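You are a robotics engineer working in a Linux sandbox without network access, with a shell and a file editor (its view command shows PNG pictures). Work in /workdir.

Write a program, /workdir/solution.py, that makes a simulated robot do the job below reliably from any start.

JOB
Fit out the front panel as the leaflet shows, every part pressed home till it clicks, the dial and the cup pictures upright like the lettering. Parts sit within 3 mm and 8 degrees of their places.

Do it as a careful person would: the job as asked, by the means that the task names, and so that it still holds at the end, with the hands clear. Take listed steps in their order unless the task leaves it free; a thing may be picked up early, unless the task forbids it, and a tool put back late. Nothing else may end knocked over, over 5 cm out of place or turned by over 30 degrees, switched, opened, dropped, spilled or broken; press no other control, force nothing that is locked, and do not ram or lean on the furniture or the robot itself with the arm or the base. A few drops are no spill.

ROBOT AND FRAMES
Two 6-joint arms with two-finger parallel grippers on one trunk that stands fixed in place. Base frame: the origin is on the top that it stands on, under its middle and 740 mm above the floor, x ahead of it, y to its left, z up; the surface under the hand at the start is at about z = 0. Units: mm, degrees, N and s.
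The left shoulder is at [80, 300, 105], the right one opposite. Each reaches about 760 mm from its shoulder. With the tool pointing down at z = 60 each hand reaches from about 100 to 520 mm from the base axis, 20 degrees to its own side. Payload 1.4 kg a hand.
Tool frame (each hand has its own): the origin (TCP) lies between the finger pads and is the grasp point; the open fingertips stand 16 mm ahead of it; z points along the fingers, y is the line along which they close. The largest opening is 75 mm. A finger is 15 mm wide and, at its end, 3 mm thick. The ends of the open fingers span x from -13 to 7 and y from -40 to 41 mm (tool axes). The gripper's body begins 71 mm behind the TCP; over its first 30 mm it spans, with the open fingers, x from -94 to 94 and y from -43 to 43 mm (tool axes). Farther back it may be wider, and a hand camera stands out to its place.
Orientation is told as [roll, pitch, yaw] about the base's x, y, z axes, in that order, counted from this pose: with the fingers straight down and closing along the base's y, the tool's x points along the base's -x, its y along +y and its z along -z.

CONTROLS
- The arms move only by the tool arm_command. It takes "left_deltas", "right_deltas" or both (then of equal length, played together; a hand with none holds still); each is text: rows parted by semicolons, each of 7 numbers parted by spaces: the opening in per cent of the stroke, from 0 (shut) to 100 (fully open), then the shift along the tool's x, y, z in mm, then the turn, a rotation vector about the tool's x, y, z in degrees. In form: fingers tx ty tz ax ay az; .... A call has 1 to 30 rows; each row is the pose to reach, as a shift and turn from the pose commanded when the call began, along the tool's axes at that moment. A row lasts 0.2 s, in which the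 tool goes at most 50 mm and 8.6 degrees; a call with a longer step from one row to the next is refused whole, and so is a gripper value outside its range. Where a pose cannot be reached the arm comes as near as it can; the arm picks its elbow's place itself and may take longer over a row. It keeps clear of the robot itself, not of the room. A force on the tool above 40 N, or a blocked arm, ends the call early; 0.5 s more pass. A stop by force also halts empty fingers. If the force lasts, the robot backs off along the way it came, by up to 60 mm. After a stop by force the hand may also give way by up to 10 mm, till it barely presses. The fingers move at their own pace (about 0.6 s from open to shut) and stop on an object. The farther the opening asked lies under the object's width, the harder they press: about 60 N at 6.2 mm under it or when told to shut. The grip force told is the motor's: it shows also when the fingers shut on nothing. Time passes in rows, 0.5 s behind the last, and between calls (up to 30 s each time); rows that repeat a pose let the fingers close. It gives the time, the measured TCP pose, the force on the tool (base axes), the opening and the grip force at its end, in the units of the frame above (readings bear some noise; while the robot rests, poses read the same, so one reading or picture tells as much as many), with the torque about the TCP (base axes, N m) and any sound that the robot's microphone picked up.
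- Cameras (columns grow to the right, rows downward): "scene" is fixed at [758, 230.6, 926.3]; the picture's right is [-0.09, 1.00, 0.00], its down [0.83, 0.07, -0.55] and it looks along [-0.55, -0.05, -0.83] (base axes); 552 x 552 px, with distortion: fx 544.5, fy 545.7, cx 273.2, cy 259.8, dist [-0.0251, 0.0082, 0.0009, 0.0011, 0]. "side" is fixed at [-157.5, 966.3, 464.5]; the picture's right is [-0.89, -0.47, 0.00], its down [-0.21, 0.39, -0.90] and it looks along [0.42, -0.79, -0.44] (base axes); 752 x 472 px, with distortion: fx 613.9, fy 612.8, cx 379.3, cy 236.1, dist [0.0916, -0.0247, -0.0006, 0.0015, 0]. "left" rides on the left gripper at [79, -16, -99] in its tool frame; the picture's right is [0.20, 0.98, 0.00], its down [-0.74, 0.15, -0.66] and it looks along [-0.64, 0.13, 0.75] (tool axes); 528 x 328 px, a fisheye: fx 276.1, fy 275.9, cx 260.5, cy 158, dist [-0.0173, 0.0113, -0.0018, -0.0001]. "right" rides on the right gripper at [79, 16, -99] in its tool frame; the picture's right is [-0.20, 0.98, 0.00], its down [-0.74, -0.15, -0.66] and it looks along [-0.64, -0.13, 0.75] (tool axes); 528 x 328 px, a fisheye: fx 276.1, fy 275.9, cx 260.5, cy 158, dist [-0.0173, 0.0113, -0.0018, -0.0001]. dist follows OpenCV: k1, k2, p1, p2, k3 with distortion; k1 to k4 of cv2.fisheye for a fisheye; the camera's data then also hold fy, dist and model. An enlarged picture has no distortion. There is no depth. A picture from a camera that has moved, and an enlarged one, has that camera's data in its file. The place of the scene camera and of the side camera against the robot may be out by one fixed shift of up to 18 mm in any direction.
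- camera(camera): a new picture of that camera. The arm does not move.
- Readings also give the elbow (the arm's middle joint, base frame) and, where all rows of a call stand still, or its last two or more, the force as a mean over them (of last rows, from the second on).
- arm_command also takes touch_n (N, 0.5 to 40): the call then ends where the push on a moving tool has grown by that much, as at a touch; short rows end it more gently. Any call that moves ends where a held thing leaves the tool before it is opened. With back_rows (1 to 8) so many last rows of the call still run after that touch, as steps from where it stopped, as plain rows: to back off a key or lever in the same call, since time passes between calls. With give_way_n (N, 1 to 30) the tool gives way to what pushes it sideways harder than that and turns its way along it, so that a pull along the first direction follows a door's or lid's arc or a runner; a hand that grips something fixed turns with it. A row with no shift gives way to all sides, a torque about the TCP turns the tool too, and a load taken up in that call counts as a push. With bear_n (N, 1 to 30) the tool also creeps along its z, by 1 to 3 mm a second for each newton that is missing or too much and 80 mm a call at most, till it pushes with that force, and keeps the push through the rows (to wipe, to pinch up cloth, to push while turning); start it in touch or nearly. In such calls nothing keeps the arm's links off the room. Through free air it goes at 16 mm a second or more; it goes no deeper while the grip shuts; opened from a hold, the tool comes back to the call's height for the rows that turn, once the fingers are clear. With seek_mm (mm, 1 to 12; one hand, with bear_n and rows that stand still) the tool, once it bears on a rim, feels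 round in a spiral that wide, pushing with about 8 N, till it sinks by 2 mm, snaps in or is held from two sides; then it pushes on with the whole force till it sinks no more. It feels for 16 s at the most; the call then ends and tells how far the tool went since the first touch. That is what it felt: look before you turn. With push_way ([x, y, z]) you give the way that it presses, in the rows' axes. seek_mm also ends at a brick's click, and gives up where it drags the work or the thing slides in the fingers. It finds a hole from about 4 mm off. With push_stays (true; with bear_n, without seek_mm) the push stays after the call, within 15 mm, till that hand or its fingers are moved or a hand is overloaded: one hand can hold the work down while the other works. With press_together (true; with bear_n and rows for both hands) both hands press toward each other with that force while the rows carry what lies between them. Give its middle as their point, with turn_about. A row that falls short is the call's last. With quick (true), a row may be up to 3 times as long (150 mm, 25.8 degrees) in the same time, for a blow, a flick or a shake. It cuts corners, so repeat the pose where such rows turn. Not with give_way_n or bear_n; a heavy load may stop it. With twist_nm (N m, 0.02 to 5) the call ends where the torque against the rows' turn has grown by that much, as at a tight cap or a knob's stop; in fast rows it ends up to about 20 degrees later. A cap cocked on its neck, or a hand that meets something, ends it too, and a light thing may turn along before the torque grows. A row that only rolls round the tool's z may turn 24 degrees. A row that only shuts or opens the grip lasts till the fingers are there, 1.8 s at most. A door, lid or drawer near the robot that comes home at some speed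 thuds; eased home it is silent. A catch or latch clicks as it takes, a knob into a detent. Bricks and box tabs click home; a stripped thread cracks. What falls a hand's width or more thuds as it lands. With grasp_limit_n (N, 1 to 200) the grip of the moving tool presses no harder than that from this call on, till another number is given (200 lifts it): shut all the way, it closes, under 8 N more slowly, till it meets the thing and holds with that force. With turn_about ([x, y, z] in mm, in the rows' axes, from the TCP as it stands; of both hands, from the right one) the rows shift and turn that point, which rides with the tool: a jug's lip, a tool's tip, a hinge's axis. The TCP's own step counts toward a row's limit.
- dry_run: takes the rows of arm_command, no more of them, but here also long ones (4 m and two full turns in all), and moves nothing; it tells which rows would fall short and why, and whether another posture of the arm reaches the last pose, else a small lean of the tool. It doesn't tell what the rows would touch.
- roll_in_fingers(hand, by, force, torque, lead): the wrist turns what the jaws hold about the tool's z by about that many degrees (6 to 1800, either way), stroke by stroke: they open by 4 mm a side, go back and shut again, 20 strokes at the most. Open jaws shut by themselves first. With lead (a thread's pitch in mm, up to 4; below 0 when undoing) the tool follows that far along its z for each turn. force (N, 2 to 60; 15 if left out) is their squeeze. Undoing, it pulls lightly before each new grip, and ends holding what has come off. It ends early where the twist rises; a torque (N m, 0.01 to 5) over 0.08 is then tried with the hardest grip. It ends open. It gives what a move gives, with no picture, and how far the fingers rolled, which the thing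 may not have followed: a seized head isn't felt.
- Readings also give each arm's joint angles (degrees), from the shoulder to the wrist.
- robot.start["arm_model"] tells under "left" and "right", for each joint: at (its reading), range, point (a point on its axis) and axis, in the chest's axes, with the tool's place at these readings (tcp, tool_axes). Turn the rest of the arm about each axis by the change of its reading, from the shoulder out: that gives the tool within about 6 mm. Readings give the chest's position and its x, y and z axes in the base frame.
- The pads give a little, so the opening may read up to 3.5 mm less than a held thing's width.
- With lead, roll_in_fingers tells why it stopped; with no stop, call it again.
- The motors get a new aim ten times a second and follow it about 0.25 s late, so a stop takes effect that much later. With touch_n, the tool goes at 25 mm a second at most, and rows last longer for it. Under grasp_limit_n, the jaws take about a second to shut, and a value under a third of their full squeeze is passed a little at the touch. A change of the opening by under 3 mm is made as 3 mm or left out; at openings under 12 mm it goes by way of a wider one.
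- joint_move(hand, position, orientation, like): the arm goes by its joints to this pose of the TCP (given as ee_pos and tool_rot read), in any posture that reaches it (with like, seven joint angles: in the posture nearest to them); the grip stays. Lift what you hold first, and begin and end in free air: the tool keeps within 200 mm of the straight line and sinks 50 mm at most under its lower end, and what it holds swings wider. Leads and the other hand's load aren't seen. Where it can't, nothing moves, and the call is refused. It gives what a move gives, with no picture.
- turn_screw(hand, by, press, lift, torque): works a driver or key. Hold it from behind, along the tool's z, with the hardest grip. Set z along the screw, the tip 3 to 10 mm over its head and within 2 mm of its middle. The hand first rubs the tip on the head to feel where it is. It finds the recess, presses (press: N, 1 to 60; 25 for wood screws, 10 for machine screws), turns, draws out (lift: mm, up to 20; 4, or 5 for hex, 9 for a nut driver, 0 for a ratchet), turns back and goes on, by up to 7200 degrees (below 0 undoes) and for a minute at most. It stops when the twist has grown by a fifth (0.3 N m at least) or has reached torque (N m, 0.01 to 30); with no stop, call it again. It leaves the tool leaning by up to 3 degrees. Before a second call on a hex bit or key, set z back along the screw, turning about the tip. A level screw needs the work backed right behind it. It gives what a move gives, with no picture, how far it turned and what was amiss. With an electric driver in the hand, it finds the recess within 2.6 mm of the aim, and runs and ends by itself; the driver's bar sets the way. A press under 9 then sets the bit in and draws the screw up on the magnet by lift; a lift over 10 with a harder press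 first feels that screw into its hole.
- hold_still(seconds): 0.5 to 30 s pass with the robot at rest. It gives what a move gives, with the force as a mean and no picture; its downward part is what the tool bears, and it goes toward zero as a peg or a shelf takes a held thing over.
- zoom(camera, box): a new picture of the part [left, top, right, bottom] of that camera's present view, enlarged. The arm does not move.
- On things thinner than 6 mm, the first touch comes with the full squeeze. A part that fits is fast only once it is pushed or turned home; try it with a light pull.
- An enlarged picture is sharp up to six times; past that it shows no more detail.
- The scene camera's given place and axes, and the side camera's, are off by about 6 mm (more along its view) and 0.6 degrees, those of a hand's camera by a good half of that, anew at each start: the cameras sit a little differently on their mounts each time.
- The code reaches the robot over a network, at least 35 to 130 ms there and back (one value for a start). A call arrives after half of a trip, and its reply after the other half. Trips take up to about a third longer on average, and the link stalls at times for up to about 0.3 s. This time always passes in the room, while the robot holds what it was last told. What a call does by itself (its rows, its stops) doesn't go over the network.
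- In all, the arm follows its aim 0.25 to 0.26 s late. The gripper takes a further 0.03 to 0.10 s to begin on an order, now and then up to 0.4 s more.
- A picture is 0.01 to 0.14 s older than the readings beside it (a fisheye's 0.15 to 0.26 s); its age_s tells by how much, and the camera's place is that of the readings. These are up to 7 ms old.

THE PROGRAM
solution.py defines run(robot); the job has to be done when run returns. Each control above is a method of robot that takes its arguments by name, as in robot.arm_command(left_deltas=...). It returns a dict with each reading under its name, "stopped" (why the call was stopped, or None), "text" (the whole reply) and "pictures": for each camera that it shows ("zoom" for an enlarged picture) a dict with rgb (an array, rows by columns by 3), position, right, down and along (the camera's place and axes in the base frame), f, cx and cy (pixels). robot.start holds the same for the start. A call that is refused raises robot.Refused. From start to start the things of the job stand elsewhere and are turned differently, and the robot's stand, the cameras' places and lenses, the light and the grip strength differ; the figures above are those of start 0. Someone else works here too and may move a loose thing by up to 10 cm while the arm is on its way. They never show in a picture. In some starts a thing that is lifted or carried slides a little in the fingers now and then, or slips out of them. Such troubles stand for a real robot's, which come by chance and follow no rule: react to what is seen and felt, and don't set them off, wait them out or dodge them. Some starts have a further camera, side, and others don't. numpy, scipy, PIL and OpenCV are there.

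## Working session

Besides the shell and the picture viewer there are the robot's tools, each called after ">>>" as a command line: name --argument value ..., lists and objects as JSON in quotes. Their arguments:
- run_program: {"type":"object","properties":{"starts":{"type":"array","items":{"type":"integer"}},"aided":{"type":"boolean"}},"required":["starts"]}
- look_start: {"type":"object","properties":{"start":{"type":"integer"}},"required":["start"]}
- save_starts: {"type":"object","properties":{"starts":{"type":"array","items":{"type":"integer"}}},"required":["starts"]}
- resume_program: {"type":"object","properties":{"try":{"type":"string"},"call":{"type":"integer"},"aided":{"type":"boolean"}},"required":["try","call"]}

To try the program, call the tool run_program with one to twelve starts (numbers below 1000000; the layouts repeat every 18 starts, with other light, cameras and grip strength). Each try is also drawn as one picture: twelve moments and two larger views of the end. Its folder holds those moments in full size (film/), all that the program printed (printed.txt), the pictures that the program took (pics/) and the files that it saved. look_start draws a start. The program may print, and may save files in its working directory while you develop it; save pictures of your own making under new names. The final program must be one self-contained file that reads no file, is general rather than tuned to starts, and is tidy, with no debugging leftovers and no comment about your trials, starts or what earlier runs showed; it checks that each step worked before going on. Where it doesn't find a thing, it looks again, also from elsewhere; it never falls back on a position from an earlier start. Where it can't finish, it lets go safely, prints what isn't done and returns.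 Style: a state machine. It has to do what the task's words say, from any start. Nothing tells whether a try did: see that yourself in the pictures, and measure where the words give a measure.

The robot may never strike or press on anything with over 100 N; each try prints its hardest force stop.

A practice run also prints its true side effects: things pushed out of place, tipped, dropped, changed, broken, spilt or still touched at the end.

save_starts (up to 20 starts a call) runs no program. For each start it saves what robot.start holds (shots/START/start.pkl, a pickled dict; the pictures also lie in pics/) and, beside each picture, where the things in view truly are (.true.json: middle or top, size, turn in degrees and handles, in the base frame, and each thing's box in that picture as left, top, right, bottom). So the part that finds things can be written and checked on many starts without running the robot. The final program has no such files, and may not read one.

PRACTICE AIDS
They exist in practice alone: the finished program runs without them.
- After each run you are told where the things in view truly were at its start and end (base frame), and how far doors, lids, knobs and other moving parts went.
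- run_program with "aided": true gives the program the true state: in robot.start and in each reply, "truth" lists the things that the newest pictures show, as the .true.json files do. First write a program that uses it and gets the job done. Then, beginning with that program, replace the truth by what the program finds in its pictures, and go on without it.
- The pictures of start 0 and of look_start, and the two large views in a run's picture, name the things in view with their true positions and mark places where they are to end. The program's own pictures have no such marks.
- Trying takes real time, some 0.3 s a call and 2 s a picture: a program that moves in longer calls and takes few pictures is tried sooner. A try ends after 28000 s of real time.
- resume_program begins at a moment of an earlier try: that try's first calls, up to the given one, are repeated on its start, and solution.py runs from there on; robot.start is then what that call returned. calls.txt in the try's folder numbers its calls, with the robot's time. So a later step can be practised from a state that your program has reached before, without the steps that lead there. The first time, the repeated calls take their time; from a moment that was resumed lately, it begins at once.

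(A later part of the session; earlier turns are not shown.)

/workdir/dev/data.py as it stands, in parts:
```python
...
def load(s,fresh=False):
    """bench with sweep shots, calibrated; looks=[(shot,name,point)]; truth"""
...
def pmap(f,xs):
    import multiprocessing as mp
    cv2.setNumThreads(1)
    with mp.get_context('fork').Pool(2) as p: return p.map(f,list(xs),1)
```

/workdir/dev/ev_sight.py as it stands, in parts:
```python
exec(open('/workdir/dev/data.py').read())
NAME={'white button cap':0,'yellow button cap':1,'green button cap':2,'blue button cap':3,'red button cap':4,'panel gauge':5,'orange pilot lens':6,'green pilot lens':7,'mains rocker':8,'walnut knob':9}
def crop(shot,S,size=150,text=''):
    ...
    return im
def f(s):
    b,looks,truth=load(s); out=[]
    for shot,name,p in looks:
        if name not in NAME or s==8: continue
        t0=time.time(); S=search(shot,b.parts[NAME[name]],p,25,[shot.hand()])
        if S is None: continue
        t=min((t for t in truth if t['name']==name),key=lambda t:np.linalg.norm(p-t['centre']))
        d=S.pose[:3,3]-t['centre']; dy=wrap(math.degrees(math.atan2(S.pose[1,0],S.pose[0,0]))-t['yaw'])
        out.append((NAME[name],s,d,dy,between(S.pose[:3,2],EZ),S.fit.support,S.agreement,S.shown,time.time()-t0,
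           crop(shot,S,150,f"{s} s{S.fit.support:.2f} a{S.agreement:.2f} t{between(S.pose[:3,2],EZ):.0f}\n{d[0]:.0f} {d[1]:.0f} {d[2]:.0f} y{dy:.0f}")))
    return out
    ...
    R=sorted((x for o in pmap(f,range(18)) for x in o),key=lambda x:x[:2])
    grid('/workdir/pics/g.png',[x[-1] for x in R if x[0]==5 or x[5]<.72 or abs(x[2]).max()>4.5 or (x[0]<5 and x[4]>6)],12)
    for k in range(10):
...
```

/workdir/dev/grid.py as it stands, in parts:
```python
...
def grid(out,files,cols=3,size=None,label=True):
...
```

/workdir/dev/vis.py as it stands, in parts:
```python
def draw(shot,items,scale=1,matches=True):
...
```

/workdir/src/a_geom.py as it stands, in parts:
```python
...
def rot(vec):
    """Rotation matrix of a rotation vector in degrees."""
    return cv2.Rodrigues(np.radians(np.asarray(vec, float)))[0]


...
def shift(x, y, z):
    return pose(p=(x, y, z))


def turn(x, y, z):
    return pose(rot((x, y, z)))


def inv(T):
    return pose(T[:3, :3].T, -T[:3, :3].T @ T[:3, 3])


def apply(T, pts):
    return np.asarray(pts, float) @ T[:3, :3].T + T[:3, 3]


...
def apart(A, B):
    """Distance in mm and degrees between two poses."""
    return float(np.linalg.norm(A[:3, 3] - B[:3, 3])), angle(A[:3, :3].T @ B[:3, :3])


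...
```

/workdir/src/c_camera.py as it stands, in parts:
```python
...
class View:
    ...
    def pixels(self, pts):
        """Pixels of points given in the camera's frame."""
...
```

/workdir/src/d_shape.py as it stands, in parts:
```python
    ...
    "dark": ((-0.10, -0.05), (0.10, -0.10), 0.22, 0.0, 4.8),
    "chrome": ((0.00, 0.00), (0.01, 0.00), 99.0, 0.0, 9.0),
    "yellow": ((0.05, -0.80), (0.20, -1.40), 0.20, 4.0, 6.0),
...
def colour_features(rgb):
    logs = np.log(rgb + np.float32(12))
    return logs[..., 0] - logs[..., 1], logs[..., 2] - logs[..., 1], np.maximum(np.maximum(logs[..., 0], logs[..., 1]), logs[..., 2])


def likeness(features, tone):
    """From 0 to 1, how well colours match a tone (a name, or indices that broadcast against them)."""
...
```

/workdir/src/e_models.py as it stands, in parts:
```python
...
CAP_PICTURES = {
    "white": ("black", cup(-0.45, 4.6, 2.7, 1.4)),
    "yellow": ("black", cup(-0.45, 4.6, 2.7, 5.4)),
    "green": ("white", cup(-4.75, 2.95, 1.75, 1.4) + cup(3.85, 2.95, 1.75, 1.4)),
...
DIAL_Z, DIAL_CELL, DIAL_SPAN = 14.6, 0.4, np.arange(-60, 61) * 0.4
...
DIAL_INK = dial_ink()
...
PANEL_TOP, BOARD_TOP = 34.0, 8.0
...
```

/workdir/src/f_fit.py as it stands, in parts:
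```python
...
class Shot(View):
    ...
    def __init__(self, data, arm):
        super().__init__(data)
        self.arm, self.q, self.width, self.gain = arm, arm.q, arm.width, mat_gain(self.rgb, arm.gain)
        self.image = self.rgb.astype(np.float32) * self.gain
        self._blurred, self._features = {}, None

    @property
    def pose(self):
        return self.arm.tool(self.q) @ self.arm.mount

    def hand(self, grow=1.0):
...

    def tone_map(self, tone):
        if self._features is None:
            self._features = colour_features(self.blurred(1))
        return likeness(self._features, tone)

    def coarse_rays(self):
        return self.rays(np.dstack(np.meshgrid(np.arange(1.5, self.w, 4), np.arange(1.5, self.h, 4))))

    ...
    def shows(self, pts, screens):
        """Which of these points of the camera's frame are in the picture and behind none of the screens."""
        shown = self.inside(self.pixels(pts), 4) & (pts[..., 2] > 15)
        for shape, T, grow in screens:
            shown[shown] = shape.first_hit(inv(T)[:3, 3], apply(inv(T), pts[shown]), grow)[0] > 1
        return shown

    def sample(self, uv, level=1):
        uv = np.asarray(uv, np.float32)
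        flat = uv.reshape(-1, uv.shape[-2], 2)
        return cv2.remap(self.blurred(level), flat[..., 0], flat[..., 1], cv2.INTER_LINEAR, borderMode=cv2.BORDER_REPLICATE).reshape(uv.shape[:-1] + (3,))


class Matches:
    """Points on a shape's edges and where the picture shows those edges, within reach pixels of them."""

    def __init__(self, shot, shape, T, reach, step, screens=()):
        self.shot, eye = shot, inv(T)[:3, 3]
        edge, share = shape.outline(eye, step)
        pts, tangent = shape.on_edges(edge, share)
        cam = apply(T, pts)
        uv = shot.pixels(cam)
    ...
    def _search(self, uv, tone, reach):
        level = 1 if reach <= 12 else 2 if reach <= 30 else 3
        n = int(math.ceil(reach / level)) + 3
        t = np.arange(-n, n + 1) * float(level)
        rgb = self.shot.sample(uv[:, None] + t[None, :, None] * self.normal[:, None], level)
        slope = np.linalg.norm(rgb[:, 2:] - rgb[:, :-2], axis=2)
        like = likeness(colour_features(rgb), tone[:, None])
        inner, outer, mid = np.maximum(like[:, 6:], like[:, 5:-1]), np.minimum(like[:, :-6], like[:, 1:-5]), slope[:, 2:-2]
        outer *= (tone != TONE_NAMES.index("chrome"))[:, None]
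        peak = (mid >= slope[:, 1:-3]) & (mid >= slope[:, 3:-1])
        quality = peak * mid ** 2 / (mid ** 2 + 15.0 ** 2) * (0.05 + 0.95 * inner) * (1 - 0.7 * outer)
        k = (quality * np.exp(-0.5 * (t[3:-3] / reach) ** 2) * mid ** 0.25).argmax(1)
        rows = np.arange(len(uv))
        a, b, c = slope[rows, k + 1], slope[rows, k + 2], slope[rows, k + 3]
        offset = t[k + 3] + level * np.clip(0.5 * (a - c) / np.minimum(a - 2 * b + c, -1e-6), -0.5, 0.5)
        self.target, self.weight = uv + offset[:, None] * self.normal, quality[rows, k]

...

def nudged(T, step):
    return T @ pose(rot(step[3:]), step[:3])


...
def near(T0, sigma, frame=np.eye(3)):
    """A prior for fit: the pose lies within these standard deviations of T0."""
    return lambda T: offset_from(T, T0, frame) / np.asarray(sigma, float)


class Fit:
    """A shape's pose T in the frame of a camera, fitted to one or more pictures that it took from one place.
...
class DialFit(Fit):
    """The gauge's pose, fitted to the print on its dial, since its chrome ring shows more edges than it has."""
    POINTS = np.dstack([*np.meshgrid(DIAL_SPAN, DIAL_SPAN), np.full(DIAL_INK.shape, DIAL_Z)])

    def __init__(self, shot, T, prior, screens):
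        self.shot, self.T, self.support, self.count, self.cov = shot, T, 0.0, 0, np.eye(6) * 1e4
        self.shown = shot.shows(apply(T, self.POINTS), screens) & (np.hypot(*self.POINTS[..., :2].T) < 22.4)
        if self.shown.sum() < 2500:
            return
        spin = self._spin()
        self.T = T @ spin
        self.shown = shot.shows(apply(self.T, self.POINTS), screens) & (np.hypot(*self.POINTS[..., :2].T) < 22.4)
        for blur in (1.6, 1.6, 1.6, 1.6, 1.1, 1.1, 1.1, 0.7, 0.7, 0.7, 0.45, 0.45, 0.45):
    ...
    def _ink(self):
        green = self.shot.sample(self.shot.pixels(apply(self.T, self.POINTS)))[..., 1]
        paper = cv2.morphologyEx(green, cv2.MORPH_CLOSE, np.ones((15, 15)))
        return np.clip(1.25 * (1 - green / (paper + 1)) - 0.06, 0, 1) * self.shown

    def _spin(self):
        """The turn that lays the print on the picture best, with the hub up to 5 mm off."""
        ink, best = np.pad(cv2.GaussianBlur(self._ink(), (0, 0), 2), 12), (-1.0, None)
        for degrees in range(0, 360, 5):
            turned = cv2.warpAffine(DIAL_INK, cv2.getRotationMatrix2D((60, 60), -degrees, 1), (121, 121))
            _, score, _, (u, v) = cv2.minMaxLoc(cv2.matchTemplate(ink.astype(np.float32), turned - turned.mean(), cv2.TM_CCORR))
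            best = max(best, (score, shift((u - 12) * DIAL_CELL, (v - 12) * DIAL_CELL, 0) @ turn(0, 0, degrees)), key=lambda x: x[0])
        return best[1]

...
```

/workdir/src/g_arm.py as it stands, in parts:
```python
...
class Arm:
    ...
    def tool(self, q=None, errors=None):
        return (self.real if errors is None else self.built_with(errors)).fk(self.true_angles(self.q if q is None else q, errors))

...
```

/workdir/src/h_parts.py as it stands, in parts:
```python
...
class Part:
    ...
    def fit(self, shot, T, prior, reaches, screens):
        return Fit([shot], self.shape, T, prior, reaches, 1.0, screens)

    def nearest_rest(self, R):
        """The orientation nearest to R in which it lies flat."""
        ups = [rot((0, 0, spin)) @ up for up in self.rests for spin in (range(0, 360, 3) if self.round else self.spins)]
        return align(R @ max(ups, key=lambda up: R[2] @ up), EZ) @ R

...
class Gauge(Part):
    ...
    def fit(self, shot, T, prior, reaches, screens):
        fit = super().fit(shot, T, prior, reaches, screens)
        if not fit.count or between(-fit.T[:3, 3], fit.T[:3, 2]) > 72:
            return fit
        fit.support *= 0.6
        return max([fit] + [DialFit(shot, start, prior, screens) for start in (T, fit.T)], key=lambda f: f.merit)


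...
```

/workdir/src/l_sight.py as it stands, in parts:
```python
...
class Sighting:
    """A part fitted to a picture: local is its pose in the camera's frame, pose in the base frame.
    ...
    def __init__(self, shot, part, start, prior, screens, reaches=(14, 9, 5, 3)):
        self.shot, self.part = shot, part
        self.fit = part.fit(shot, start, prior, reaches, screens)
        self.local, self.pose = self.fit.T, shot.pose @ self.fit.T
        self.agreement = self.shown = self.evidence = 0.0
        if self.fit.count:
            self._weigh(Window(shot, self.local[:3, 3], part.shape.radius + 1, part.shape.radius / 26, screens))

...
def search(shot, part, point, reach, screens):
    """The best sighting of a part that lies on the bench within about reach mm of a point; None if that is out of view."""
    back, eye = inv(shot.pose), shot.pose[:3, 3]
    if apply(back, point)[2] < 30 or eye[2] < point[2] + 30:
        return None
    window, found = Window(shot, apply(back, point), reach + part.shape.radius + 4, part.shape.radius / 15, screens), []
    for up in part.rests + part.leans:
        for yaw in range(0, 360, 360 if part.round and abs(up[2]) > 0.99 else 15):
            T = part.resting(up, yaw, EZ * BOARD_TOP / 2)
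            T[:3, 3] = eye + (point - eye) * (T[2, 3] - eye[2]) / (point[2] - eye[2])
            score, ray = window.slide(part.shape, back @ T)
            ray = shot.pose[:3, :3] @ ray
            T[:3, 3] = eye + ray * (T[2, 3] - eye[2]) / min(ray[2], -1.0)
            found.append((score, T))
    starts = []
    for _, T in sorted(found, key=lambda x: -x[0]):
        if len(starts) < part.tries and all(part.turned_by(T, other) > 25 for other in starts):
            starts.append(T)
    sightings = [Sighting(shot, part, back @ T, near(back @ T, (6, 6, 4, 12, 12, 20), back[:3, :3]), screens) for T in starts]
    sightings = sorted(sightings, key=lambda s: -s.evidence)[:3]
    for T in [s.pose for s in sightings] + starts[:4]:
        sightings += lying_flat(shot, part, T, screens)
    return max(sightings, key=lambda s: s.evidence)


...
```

View /workdir/pics/g.png

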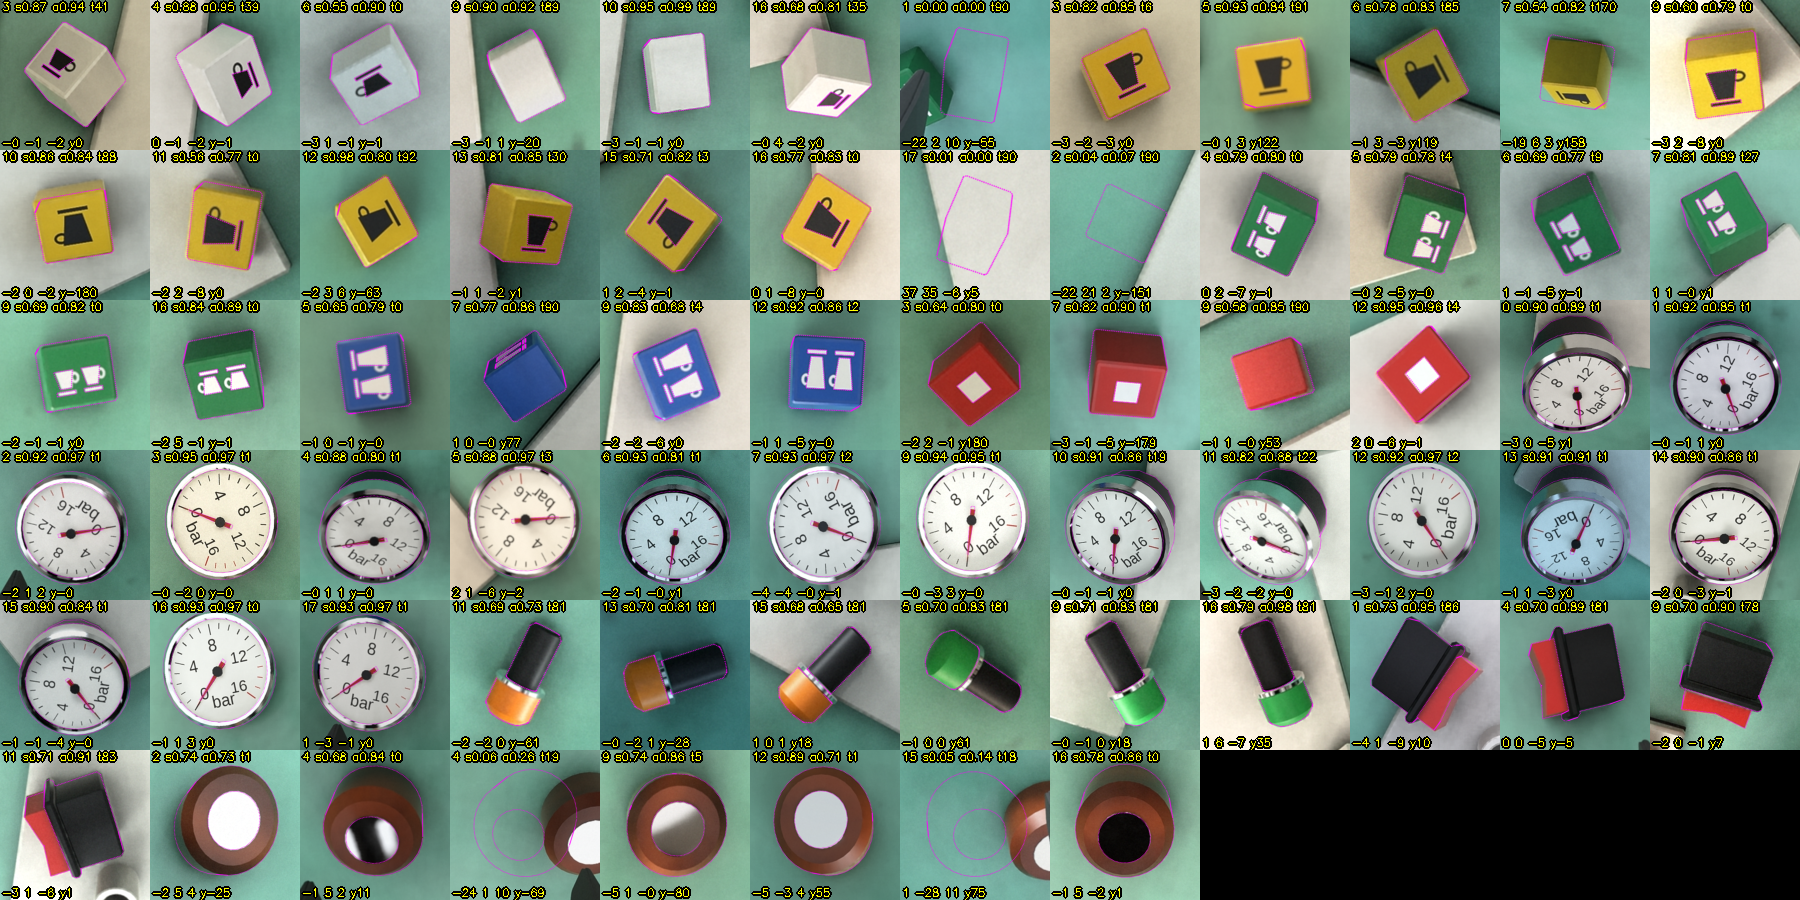

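```bash
cd /workdir && python3 - <<'E'
p='src/d_shape.py'; s=open(p).read()
s=s.replace('''    "chrome": (''','''    "ink": ((0.00, 0.00), (0.12, -0.50), 0.30, 0.0, 4.7),
    "chrome": (''')
open(p,'w').write(s)
p='src/e_models.py'; s=open(p).read()
s=s.replace('"white": ("black", cup','"white": ("ink", cup').replace('"yellow": ("black", cup','"yellow": ("ink", cup')
open(p,'w').write(s)
p='src/l_sight.py'; s=open(p).read()
a=s.index("    sightings = [Sighting(shot, part, back @ T, near(back @ T, (6, 6, 4")
s=s[:a]+'''    rough = sorted((Sighting(shot, part, back @ T, near(back @ T, (6, 6, 4, 12, 12, 20), back[:3, :3]), screens) for T in starts), key=lambda s: -s.evidence)
    if rough[0].agreement < 0.4:
        return rough[0]
    boards, sightings = boards_around(shot, rough[0], screens), []
    for T in [s.pose for s in rough[:part.tries // 3 + 1]]:
        sightings.append(lying(shot, part, T, boards, False, screens))
        flat = pose(part.nearest_rest(T[:3, :3]), T[:3, 3])
        if apart(flat, T)[1] < 20:
            sightings.append(lying(shot, part, flat, boards, True, screens))
    return max(sightings, key=lambda s: s.evidence)


def boards_around(shot, sighting, screens):
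    """The outlines on the bench of the white boards near a part; they are convex, so their hulls reach on under it."""
    span, back = np.arange(-60.0, 61.0), inv(shot.pose)
    pts = np.dstack([*np.meshgrid(span + sighting.pose[0, 3], span + sighting.pose[1, 3]), np.full((121, 121), BOARD_TOP)])
    seen = apply(back, pts)
    white = likeness(colour_features(shot.sample(shot.pixels(seen))), "steel") > 0.5
    white &= shot.shows(seen, [*screens, (sighting.part.shape, sighting.local, 1.5)])
    outlines = cv2.findContours(cv2.morphologyEx(white.astype(np.uint8), cv2.MORPH_OPEN, np.ones((4, 4))), cv2.RETR_EXTERNAL, cv2.CHAIN_APPROX_SIMPLE)[0]
    return [(cv2.convexHull(o) + pts[0, 0, :2]).astype(np.float32) for o in outlines if cv2.contourArea(o) > 500]


def lying(shot, part, T, boards, flat, screens):
    """A sighting of a part that stands on the mat or a board, about as at pose T. One that lies flat counts for more."""
    back, eye = inv(shot.pose), shot.pose[:3, 3]

    def drop(T):
        return (part.shape.verts @ T[2, :3]).min()

    def set_on(z):
        return pose(T[:3, :3], eye + (T[:3, 3] - eye) * (z - drop(T) - eye[2]) / (T[2, 3] - eye[2]))
    foot = apply(set_on(BOARD_TOP), np.zeros(3) if flat else part.shape.verts[(part.shape.verts @ T[2, :3]).argmin()])
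    z = BOARD_TOP * any(cv2.pointPolygonTest(board, foot[:2].tolist(), True) > (0 if flat else 3) for board in boards)
    start = back @ set_on(z)
    loose = near(start, (6, 6, 6, 0.7, 0.7, 20) if flat else (6, 6, 6, 10, 10, 20), back[:3, :3])

    def prior(local):
        placed = shot.pose @ local
        return np.append(loose(local), (placed[2, 3] + drop(T if flat else placed) - z) / 0.8)
    sighting = Sighting(shot, part, start, prior, screens, (8, 5, 4, 3))
    sighting.flat, sighting.ground = flat, z
    sighting.evidence += 0.6 * flat * sighting.fit.count
    return sighting
'''
s=s.replace("        self.shot, self.part = shot, part\n","        self.shot, self.part, self.flat, self.ground = shot, part, False, 0.0\n")
open(p,'w').write(s)
p='src/f_fit.py'; s=open(p).read()
s=s.replace('''        self.arm, self.q, self.width, self.gain''','''        self.arm, self.q, self.width, self.gain''')
s=s.replace('''        self._blurred, self._features = {}, None

    @property
    def pose(self):
        return self.arm.tool(self.q) @ self.arm.mount
''','''        self._blurred, self._errors = {}, None

    @property
    def pose(self):
        if self._errors is not self.arm.errors:
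            self._errors, self._tool = self.arm.errors, self.arm.tool(self.q)
        return self._tool @ self.arm.mount
''')
a=s.index("    def tone_map(self, tone):"); b=s.index("    def coarse_rays(self):")
s=s[:a]+s[b:]
s=s.replace('''        ink, best = np.pad(cv2.GaussianBlur(self._ink(), (0, 0), 2), 12), (-1.0, None)
        for degrees in range(0, 360, 5):
            turned = cv2.warpAffine(DIAL_INK, cv2.getRotationMatrix2D((60, 60), -degrees, 1), (121, 121))
            _, score, _, (u, v) = cv2.minMaxLoc(cv2.matchTemplate(ink.astype(np.float32), turned - turned.mean(), cv2.TM_CCORR))
            best = max(best, (score, shift((u - 12) * DIAL_CELL, (v - 12) * DIAL_CELL, 0) @ turn(0, 0, degrees)), key=lambda x: x[0])
        return best[1]''','''        ink = np.pad(cv2.GaussianBlur(self._ink().astype(np.float32), (0, 0), 2)[::3, ::3], 4)
        scores = np.array([cv2.matchTemplate(ink, turned - turned.mean(), cv2.TM_CCORR) for turned in self.TURNED])
        k, v, u = np.unravel_index(scores.argmax(), scores.shape)
        return shift((u - 4) * 3 * DIAL_CELL, (v - 4) * 3 * DIAL_CELL, 0) @ turn(0, 0, 5 * k)''')
s=s.replace('''np.full(DIAL_INK.shape, DIAL_Z)])
''','''np.full(DIAL_INK.shape, DIAL_Z)])
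    TURNED = [cv2.GaussianBlur(cv2.warpAffine(DIAL_INK, cv2.getRotationMatrix2D((60, 60), -a, 1), (121, 121)), (0, 0), 1.2)[::3, ::3] for a in range(0, 360, 5)]
''')
open(p,'w').write(s)
E
sed -i "s/S=search(shot,b.parts\[NAME\[name\]\],p,25,\[shot.hand()\])/S=search(shot,b.parts[NAME[name]],p,25,[shot.hand(),(PANEL,inv(shot.pose)@b.calibration.panel(),1)])/; s/x\[0\]==5 or x\[5\]<.72 or abs(x\[2\]).max()>4.5 or (x\[0\]<5 and x\[4\]>6)/x[5]<.65 or abs(x[2]).max()>4.5 or abs(x[2][2])>2 or not x[-2] or (x[0]<6 and x[4]>6)/; s/time.time()-t0,/time.time()-t0,S.flat,/; s/ y{dy:.0f}/ y{dy:.0f} {'F' if S.flat else ''}{S.ground:.0f}/" dev/ev_sight.py; time python3 dev/ev_sight.py 2>&1 | tail -20
```

```text
0 17 med d [-0.65  0.4  -0.77] mad [0.95 0.92 0.92] sup [0.81 0.91] agr [0.92 0.96] t 0.7
1 17 med d [-0.75  1.6  -0.89] mad [1.62 1.64 0.96] sup [0.36 0.75] agr [0.51 0.88] t 0.7
2 17 med d [-0.92  0.47 -0.58] mad [1.17 0.84 0.68] sup [0.66 0.81] agr [0.73 0.89] t 0.8
3 17 med d [-0.81  0.45 -0.64] mad [0.88 0.71 0.64] sup [0.7  0.85] agr [0.74 0.86] t 0.9
4 17 med d [-0.85  0.78 -0.72] mad [0.89 1.24 0.88] sup [0.68 0.78] agr [0.84 0.9 ] t 0.7
5 17 med d [-1.16 -0.78 -0.71] mad [1.36 0.92 1.2 ] sup [0.88 0.92] agr [0.82 0.9 ] t 2.3
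6 17 med d [-0.88 -0.75  0.51] mad [1.2  1.25 0.52] sup [0.69 0.88] agr [0.77 0.86] t 0.4
7 17 med d [-0.75  0.09  0.62] mad [0.82 0.86 0.62] sup [0.75 0.84] agr [0.86 0.94] t 0.3
8 17 med d [-0.55 -0.66 -0.8 ] mad [0.57 1.22 0.86] sup [0.63 0.73] agr [0.85 0.89] t 0.7
9 33 med d [-1.73  0.37  1.15] mad [1.85 1.8  1.24] sup [0.66 0.79] agr [0.71 0.82] t 0.4
real	1m23.166s
user	2m38.933s
sys	0m1.404s
```

View /workdir/pics/g.png

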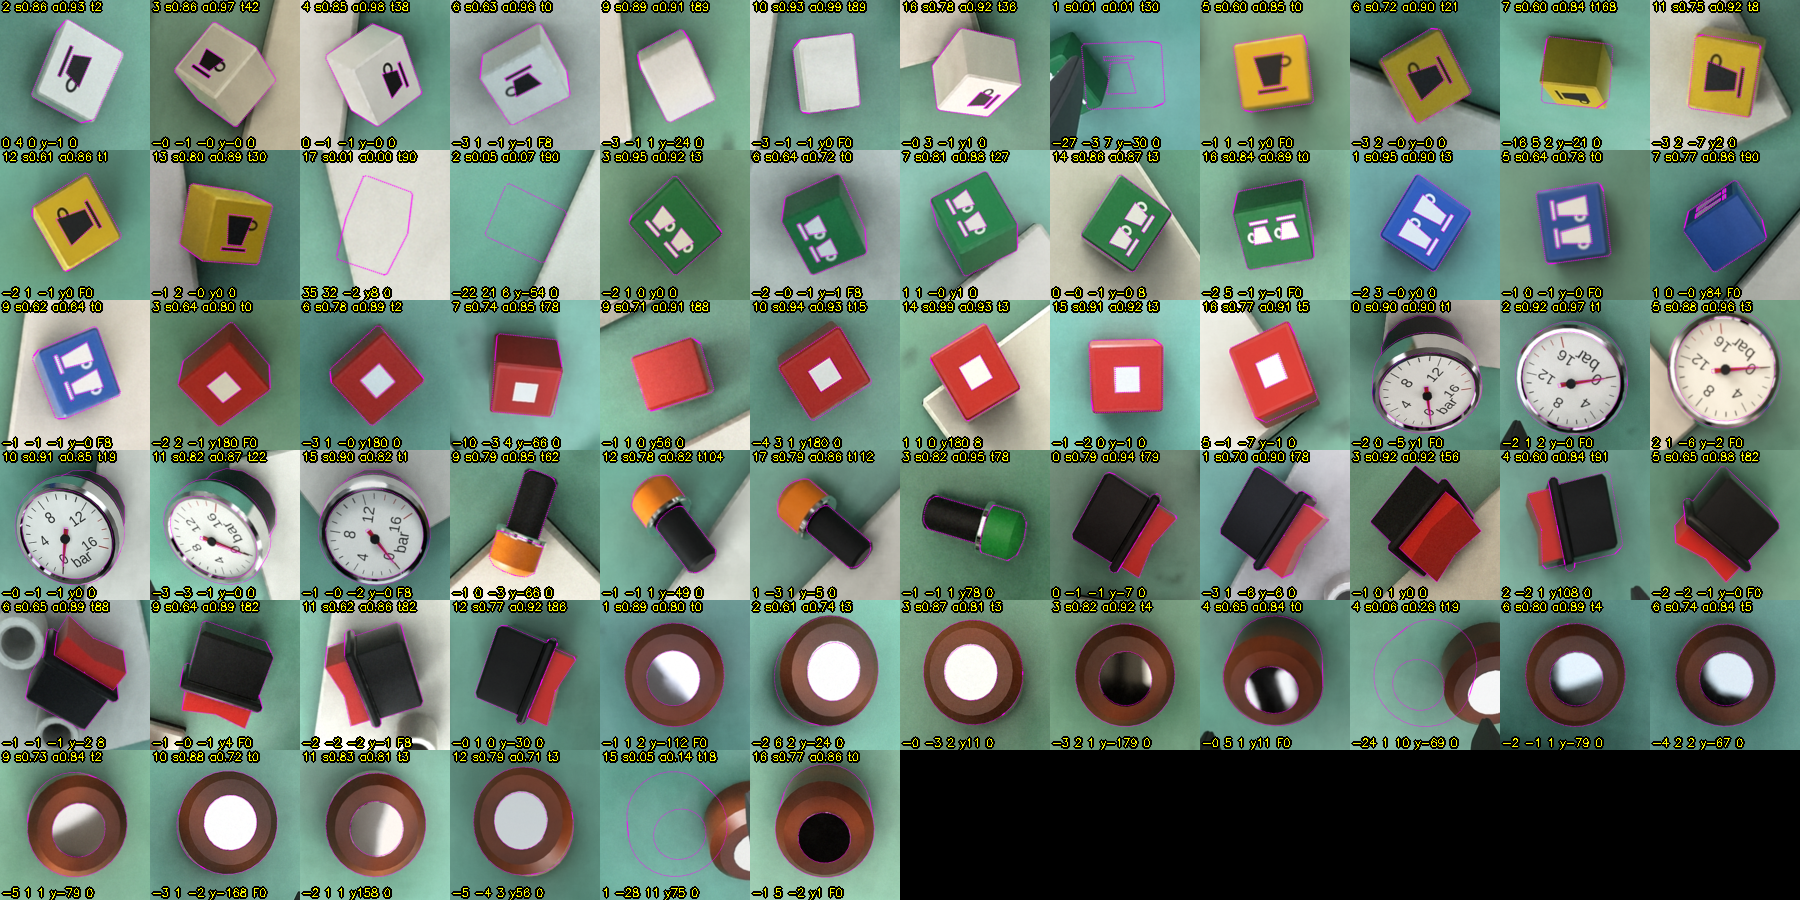

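```bash
cd /workdir && cat > /tmp/t.py <<'E'
exec(open('/workdir/dev/ev_sight.py').read().split("def f(s)")[0])
b,looks,truth=load(7); ims=[]
for shot,name,p in looks:
    if name in('yellow button cap','red button cap'):
        t=[t for t in truth if t['name']==name][0]; print(name,t['centre'],t['yaw'],t['size'],shot.pose[:3,3],shot.arm.hand,shot.q)
        part=b.parts[NAME[name]]; T=inv(shot.pose)@pose(rot((0,0,t['yaw'])),t['centre'])
        ims.append(draw(shot,[(part.shape,T)],1.6))
grid('/workdir/pics/g.png',ims,2)
# edge bias against gamma
import types
src=open('/workdir/src/f_fit.py').read()
def g(s):
    b,looks,truth=load(s); out=[]
    for shot,name,p in looks:
        if s==8 or name not in NAME or NAME[name]>4: continue
        t=[t for t in truth if t['name']==name][0]
        if t['centre'][2] not in (9,17): continue
        part=b.parts[NAME[name]]; back=inv(shot.pose); T=back@pose(rot((0,0,t['yaw'])),np.array(t['centre'])-[0,0,.5]); row=[NAME[name],t['centre'][2]]
        for gam in (1,1.6,2.2):
            exec(src[src.index('class Matches'):src.index('def nudged')].replace("slope = np.linalg.norm(rgb[:, 2:] - rgb[:, :-2], axis=2)",f"lin=(rgb/160)**{gam}*160/{gam}; slope = np.linalg.norm(lin[:, 2:] - lin[:, :-2], axis=2)"),globals())
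            F=max((Fit([shot],part.shape,shift(*d)@T,near(T,(9,9,20,2,2,5),back[:3,:3]),(14,9,5,3),1.0) for d in ((0,0,0),(2,0,0),(-2,0,0),(0,2,0),(0,-2,0))),key=lambda f:f.support)
            row+=[(shot.pose@F.T)[2,3]-t['centre'][2]+.5,F.support]
        if row[3]>.6: out.append(row)
    return out
R=np.array([x for o in pmap(g,range(18)) for x in o])
for z in (9,17):
    for k in range(5):
        X=R[(R[:,1]==z)&(R[:,0]==k)]
        if len(X): print(z,k,len(X),X[:,2:].mean(0),X[:,2::2].std(0))
E
python3 /tmp/t.py
```

```text
red button cap [473.0, 1.0, 9.0] -80.0 [22.0, 20.0, 17.0] [377.97 -42.78 144.13] right [36.44 49.23 30.19 81.04  1.97  8.61]
yellow button cap [713.0, 219.0, 9.0] -12.0 [22.0, 20.0, 17.0] [562.63 298.7   68.28] left [-0.85 58.41 27.14 51.56 18.99 21.61]
9 0 11 [-0.64  0.96 -0.87  0.94 -1.22  0.93] [2.31 2.34 2.37]
9 1 8 [-3.23  0.88 -3.27  0.86 -4.22  0.8 ] [2.77 2.53 3.15]
9 2 11 [-2.33  0.87 -1.96  0.82 -1.41  0.76] [3.28 2.85 2.93]
9 3 12 [-0.64  0.9  -0.67  0.86 -0.71  0.8 ] [2.43 2.55 2.65]
9 4 10 [-0.89  0.79 -0.81  0.77 -1.59  0.71] [2.29 2.28 2.31]
17 0 1 [-1.52  0.64 -1.25  0.64 -1.14  0.64] [0. 0. 0.]
17 1 5 [-2.56  0.82 -1.47  0.8  -0.94  0.78] [1.8  2.09 2.39]
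17 2 4 [-3.44  0.8  -2.85  0.8  -2.33  0.78] [0.62 0.76 0.88]
17 3 4 [-3.04  0.86 -2.74  0.85 -2.46  0.83] [1.3 1.2 1.1]
17 4 6 [-2.72  0.92 -3.09  0.91 -2.93  0.9 ] [2.09 2.92 3.34]
```

View /workdir/pics/g.png

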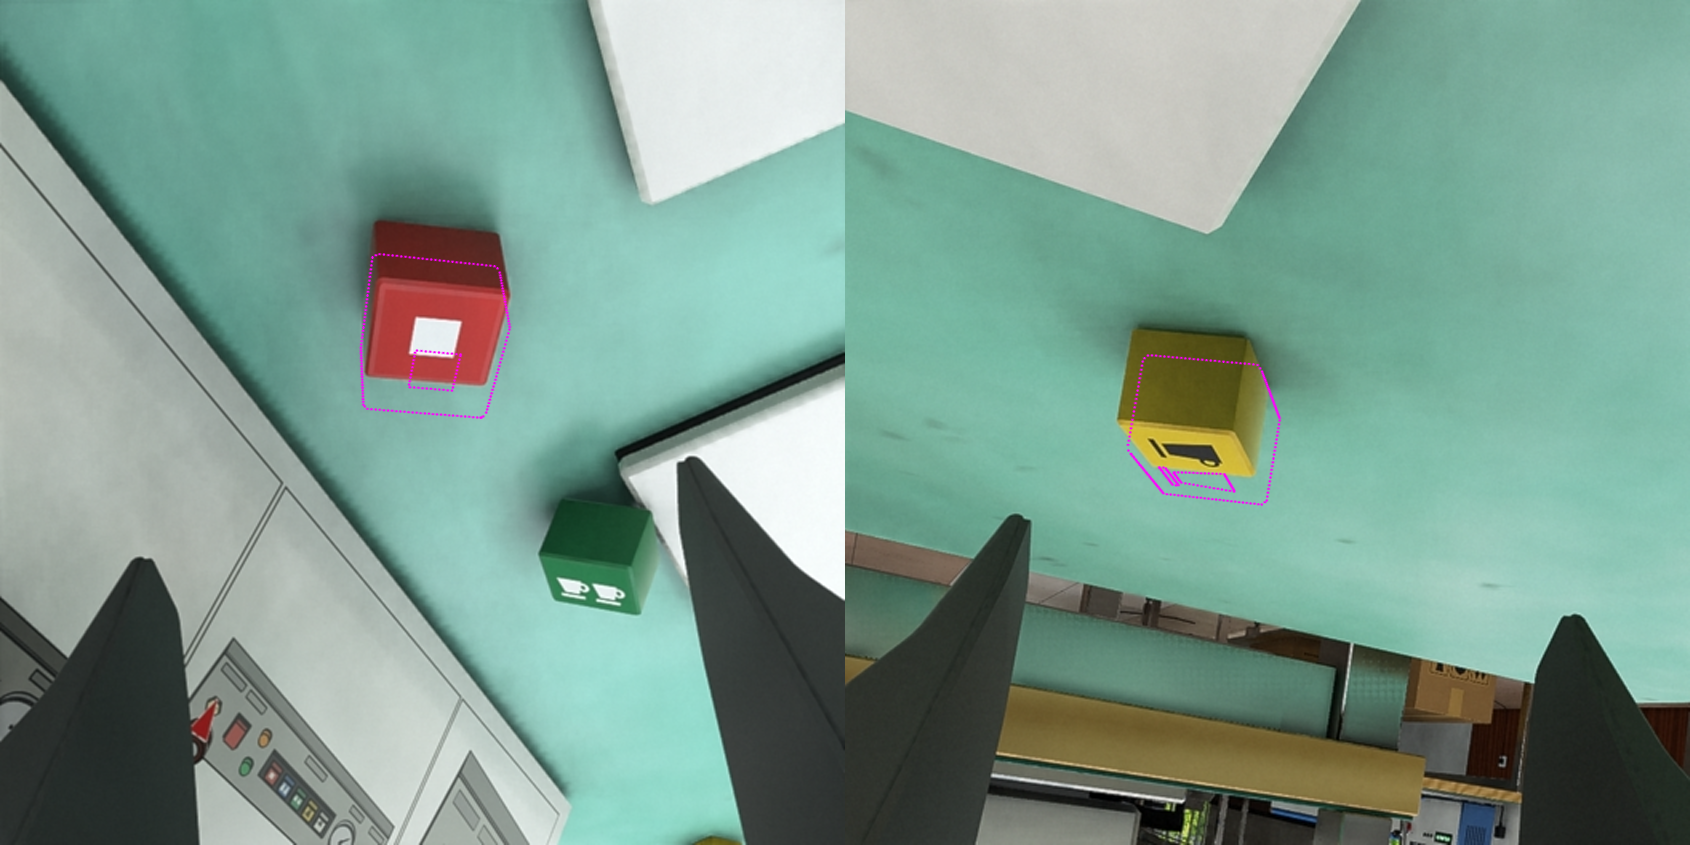

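```bash
cd /workdir && wc -l src/*.py dev/*.py
```

```text
   100 src/a_geom.py
   103 src/b_kin.py
    36 src/c_camera.py
   170 src/d_shape.py
   127 src/e_models.py
   185 src/f_fit.py
   228 src/g_arm.py
   108 src/h_parts.py
    98 src/i_terrain.py
   168 src/j_plan.py
   142 src/k_survey.py
   133 src/l_sight.py
   114 src/m_bench.py
    33 dev/an_cal.py
    34 dev/an_err.py
    26 dev/arm0.py
     7 dev/build.py
    29 dev/bundle.py
    33 dev/cal_caps.py
    26 dev/cal_fing.py
    31 dev/cal_panel.py
    14 dev/cal_panel2.py
    12 dev/cal_panel3.py
    46 dev/cal_parts.py
    37 dev/data.py
    23 dev/ev_sight.py
    44 dev/fit_body.py
    13 dev/grid.py
    10 dev/lib.py
    15 dev/probe.py
    19 dev/record.py
    19 dev/replay.py
     7 dev/truth.py
    35 dev/vis.py
    26 dev/x1.py
    30 dev/x2.py
    45 dev/x3.py
    37 dev/x4.py
    97 dev/x5.py
    17 dev/x6.py
     9 dev/x7.py
    24 dev/x8.py
    25 dev/x9.py
    47 dev/xlib.py
  2582 total
```

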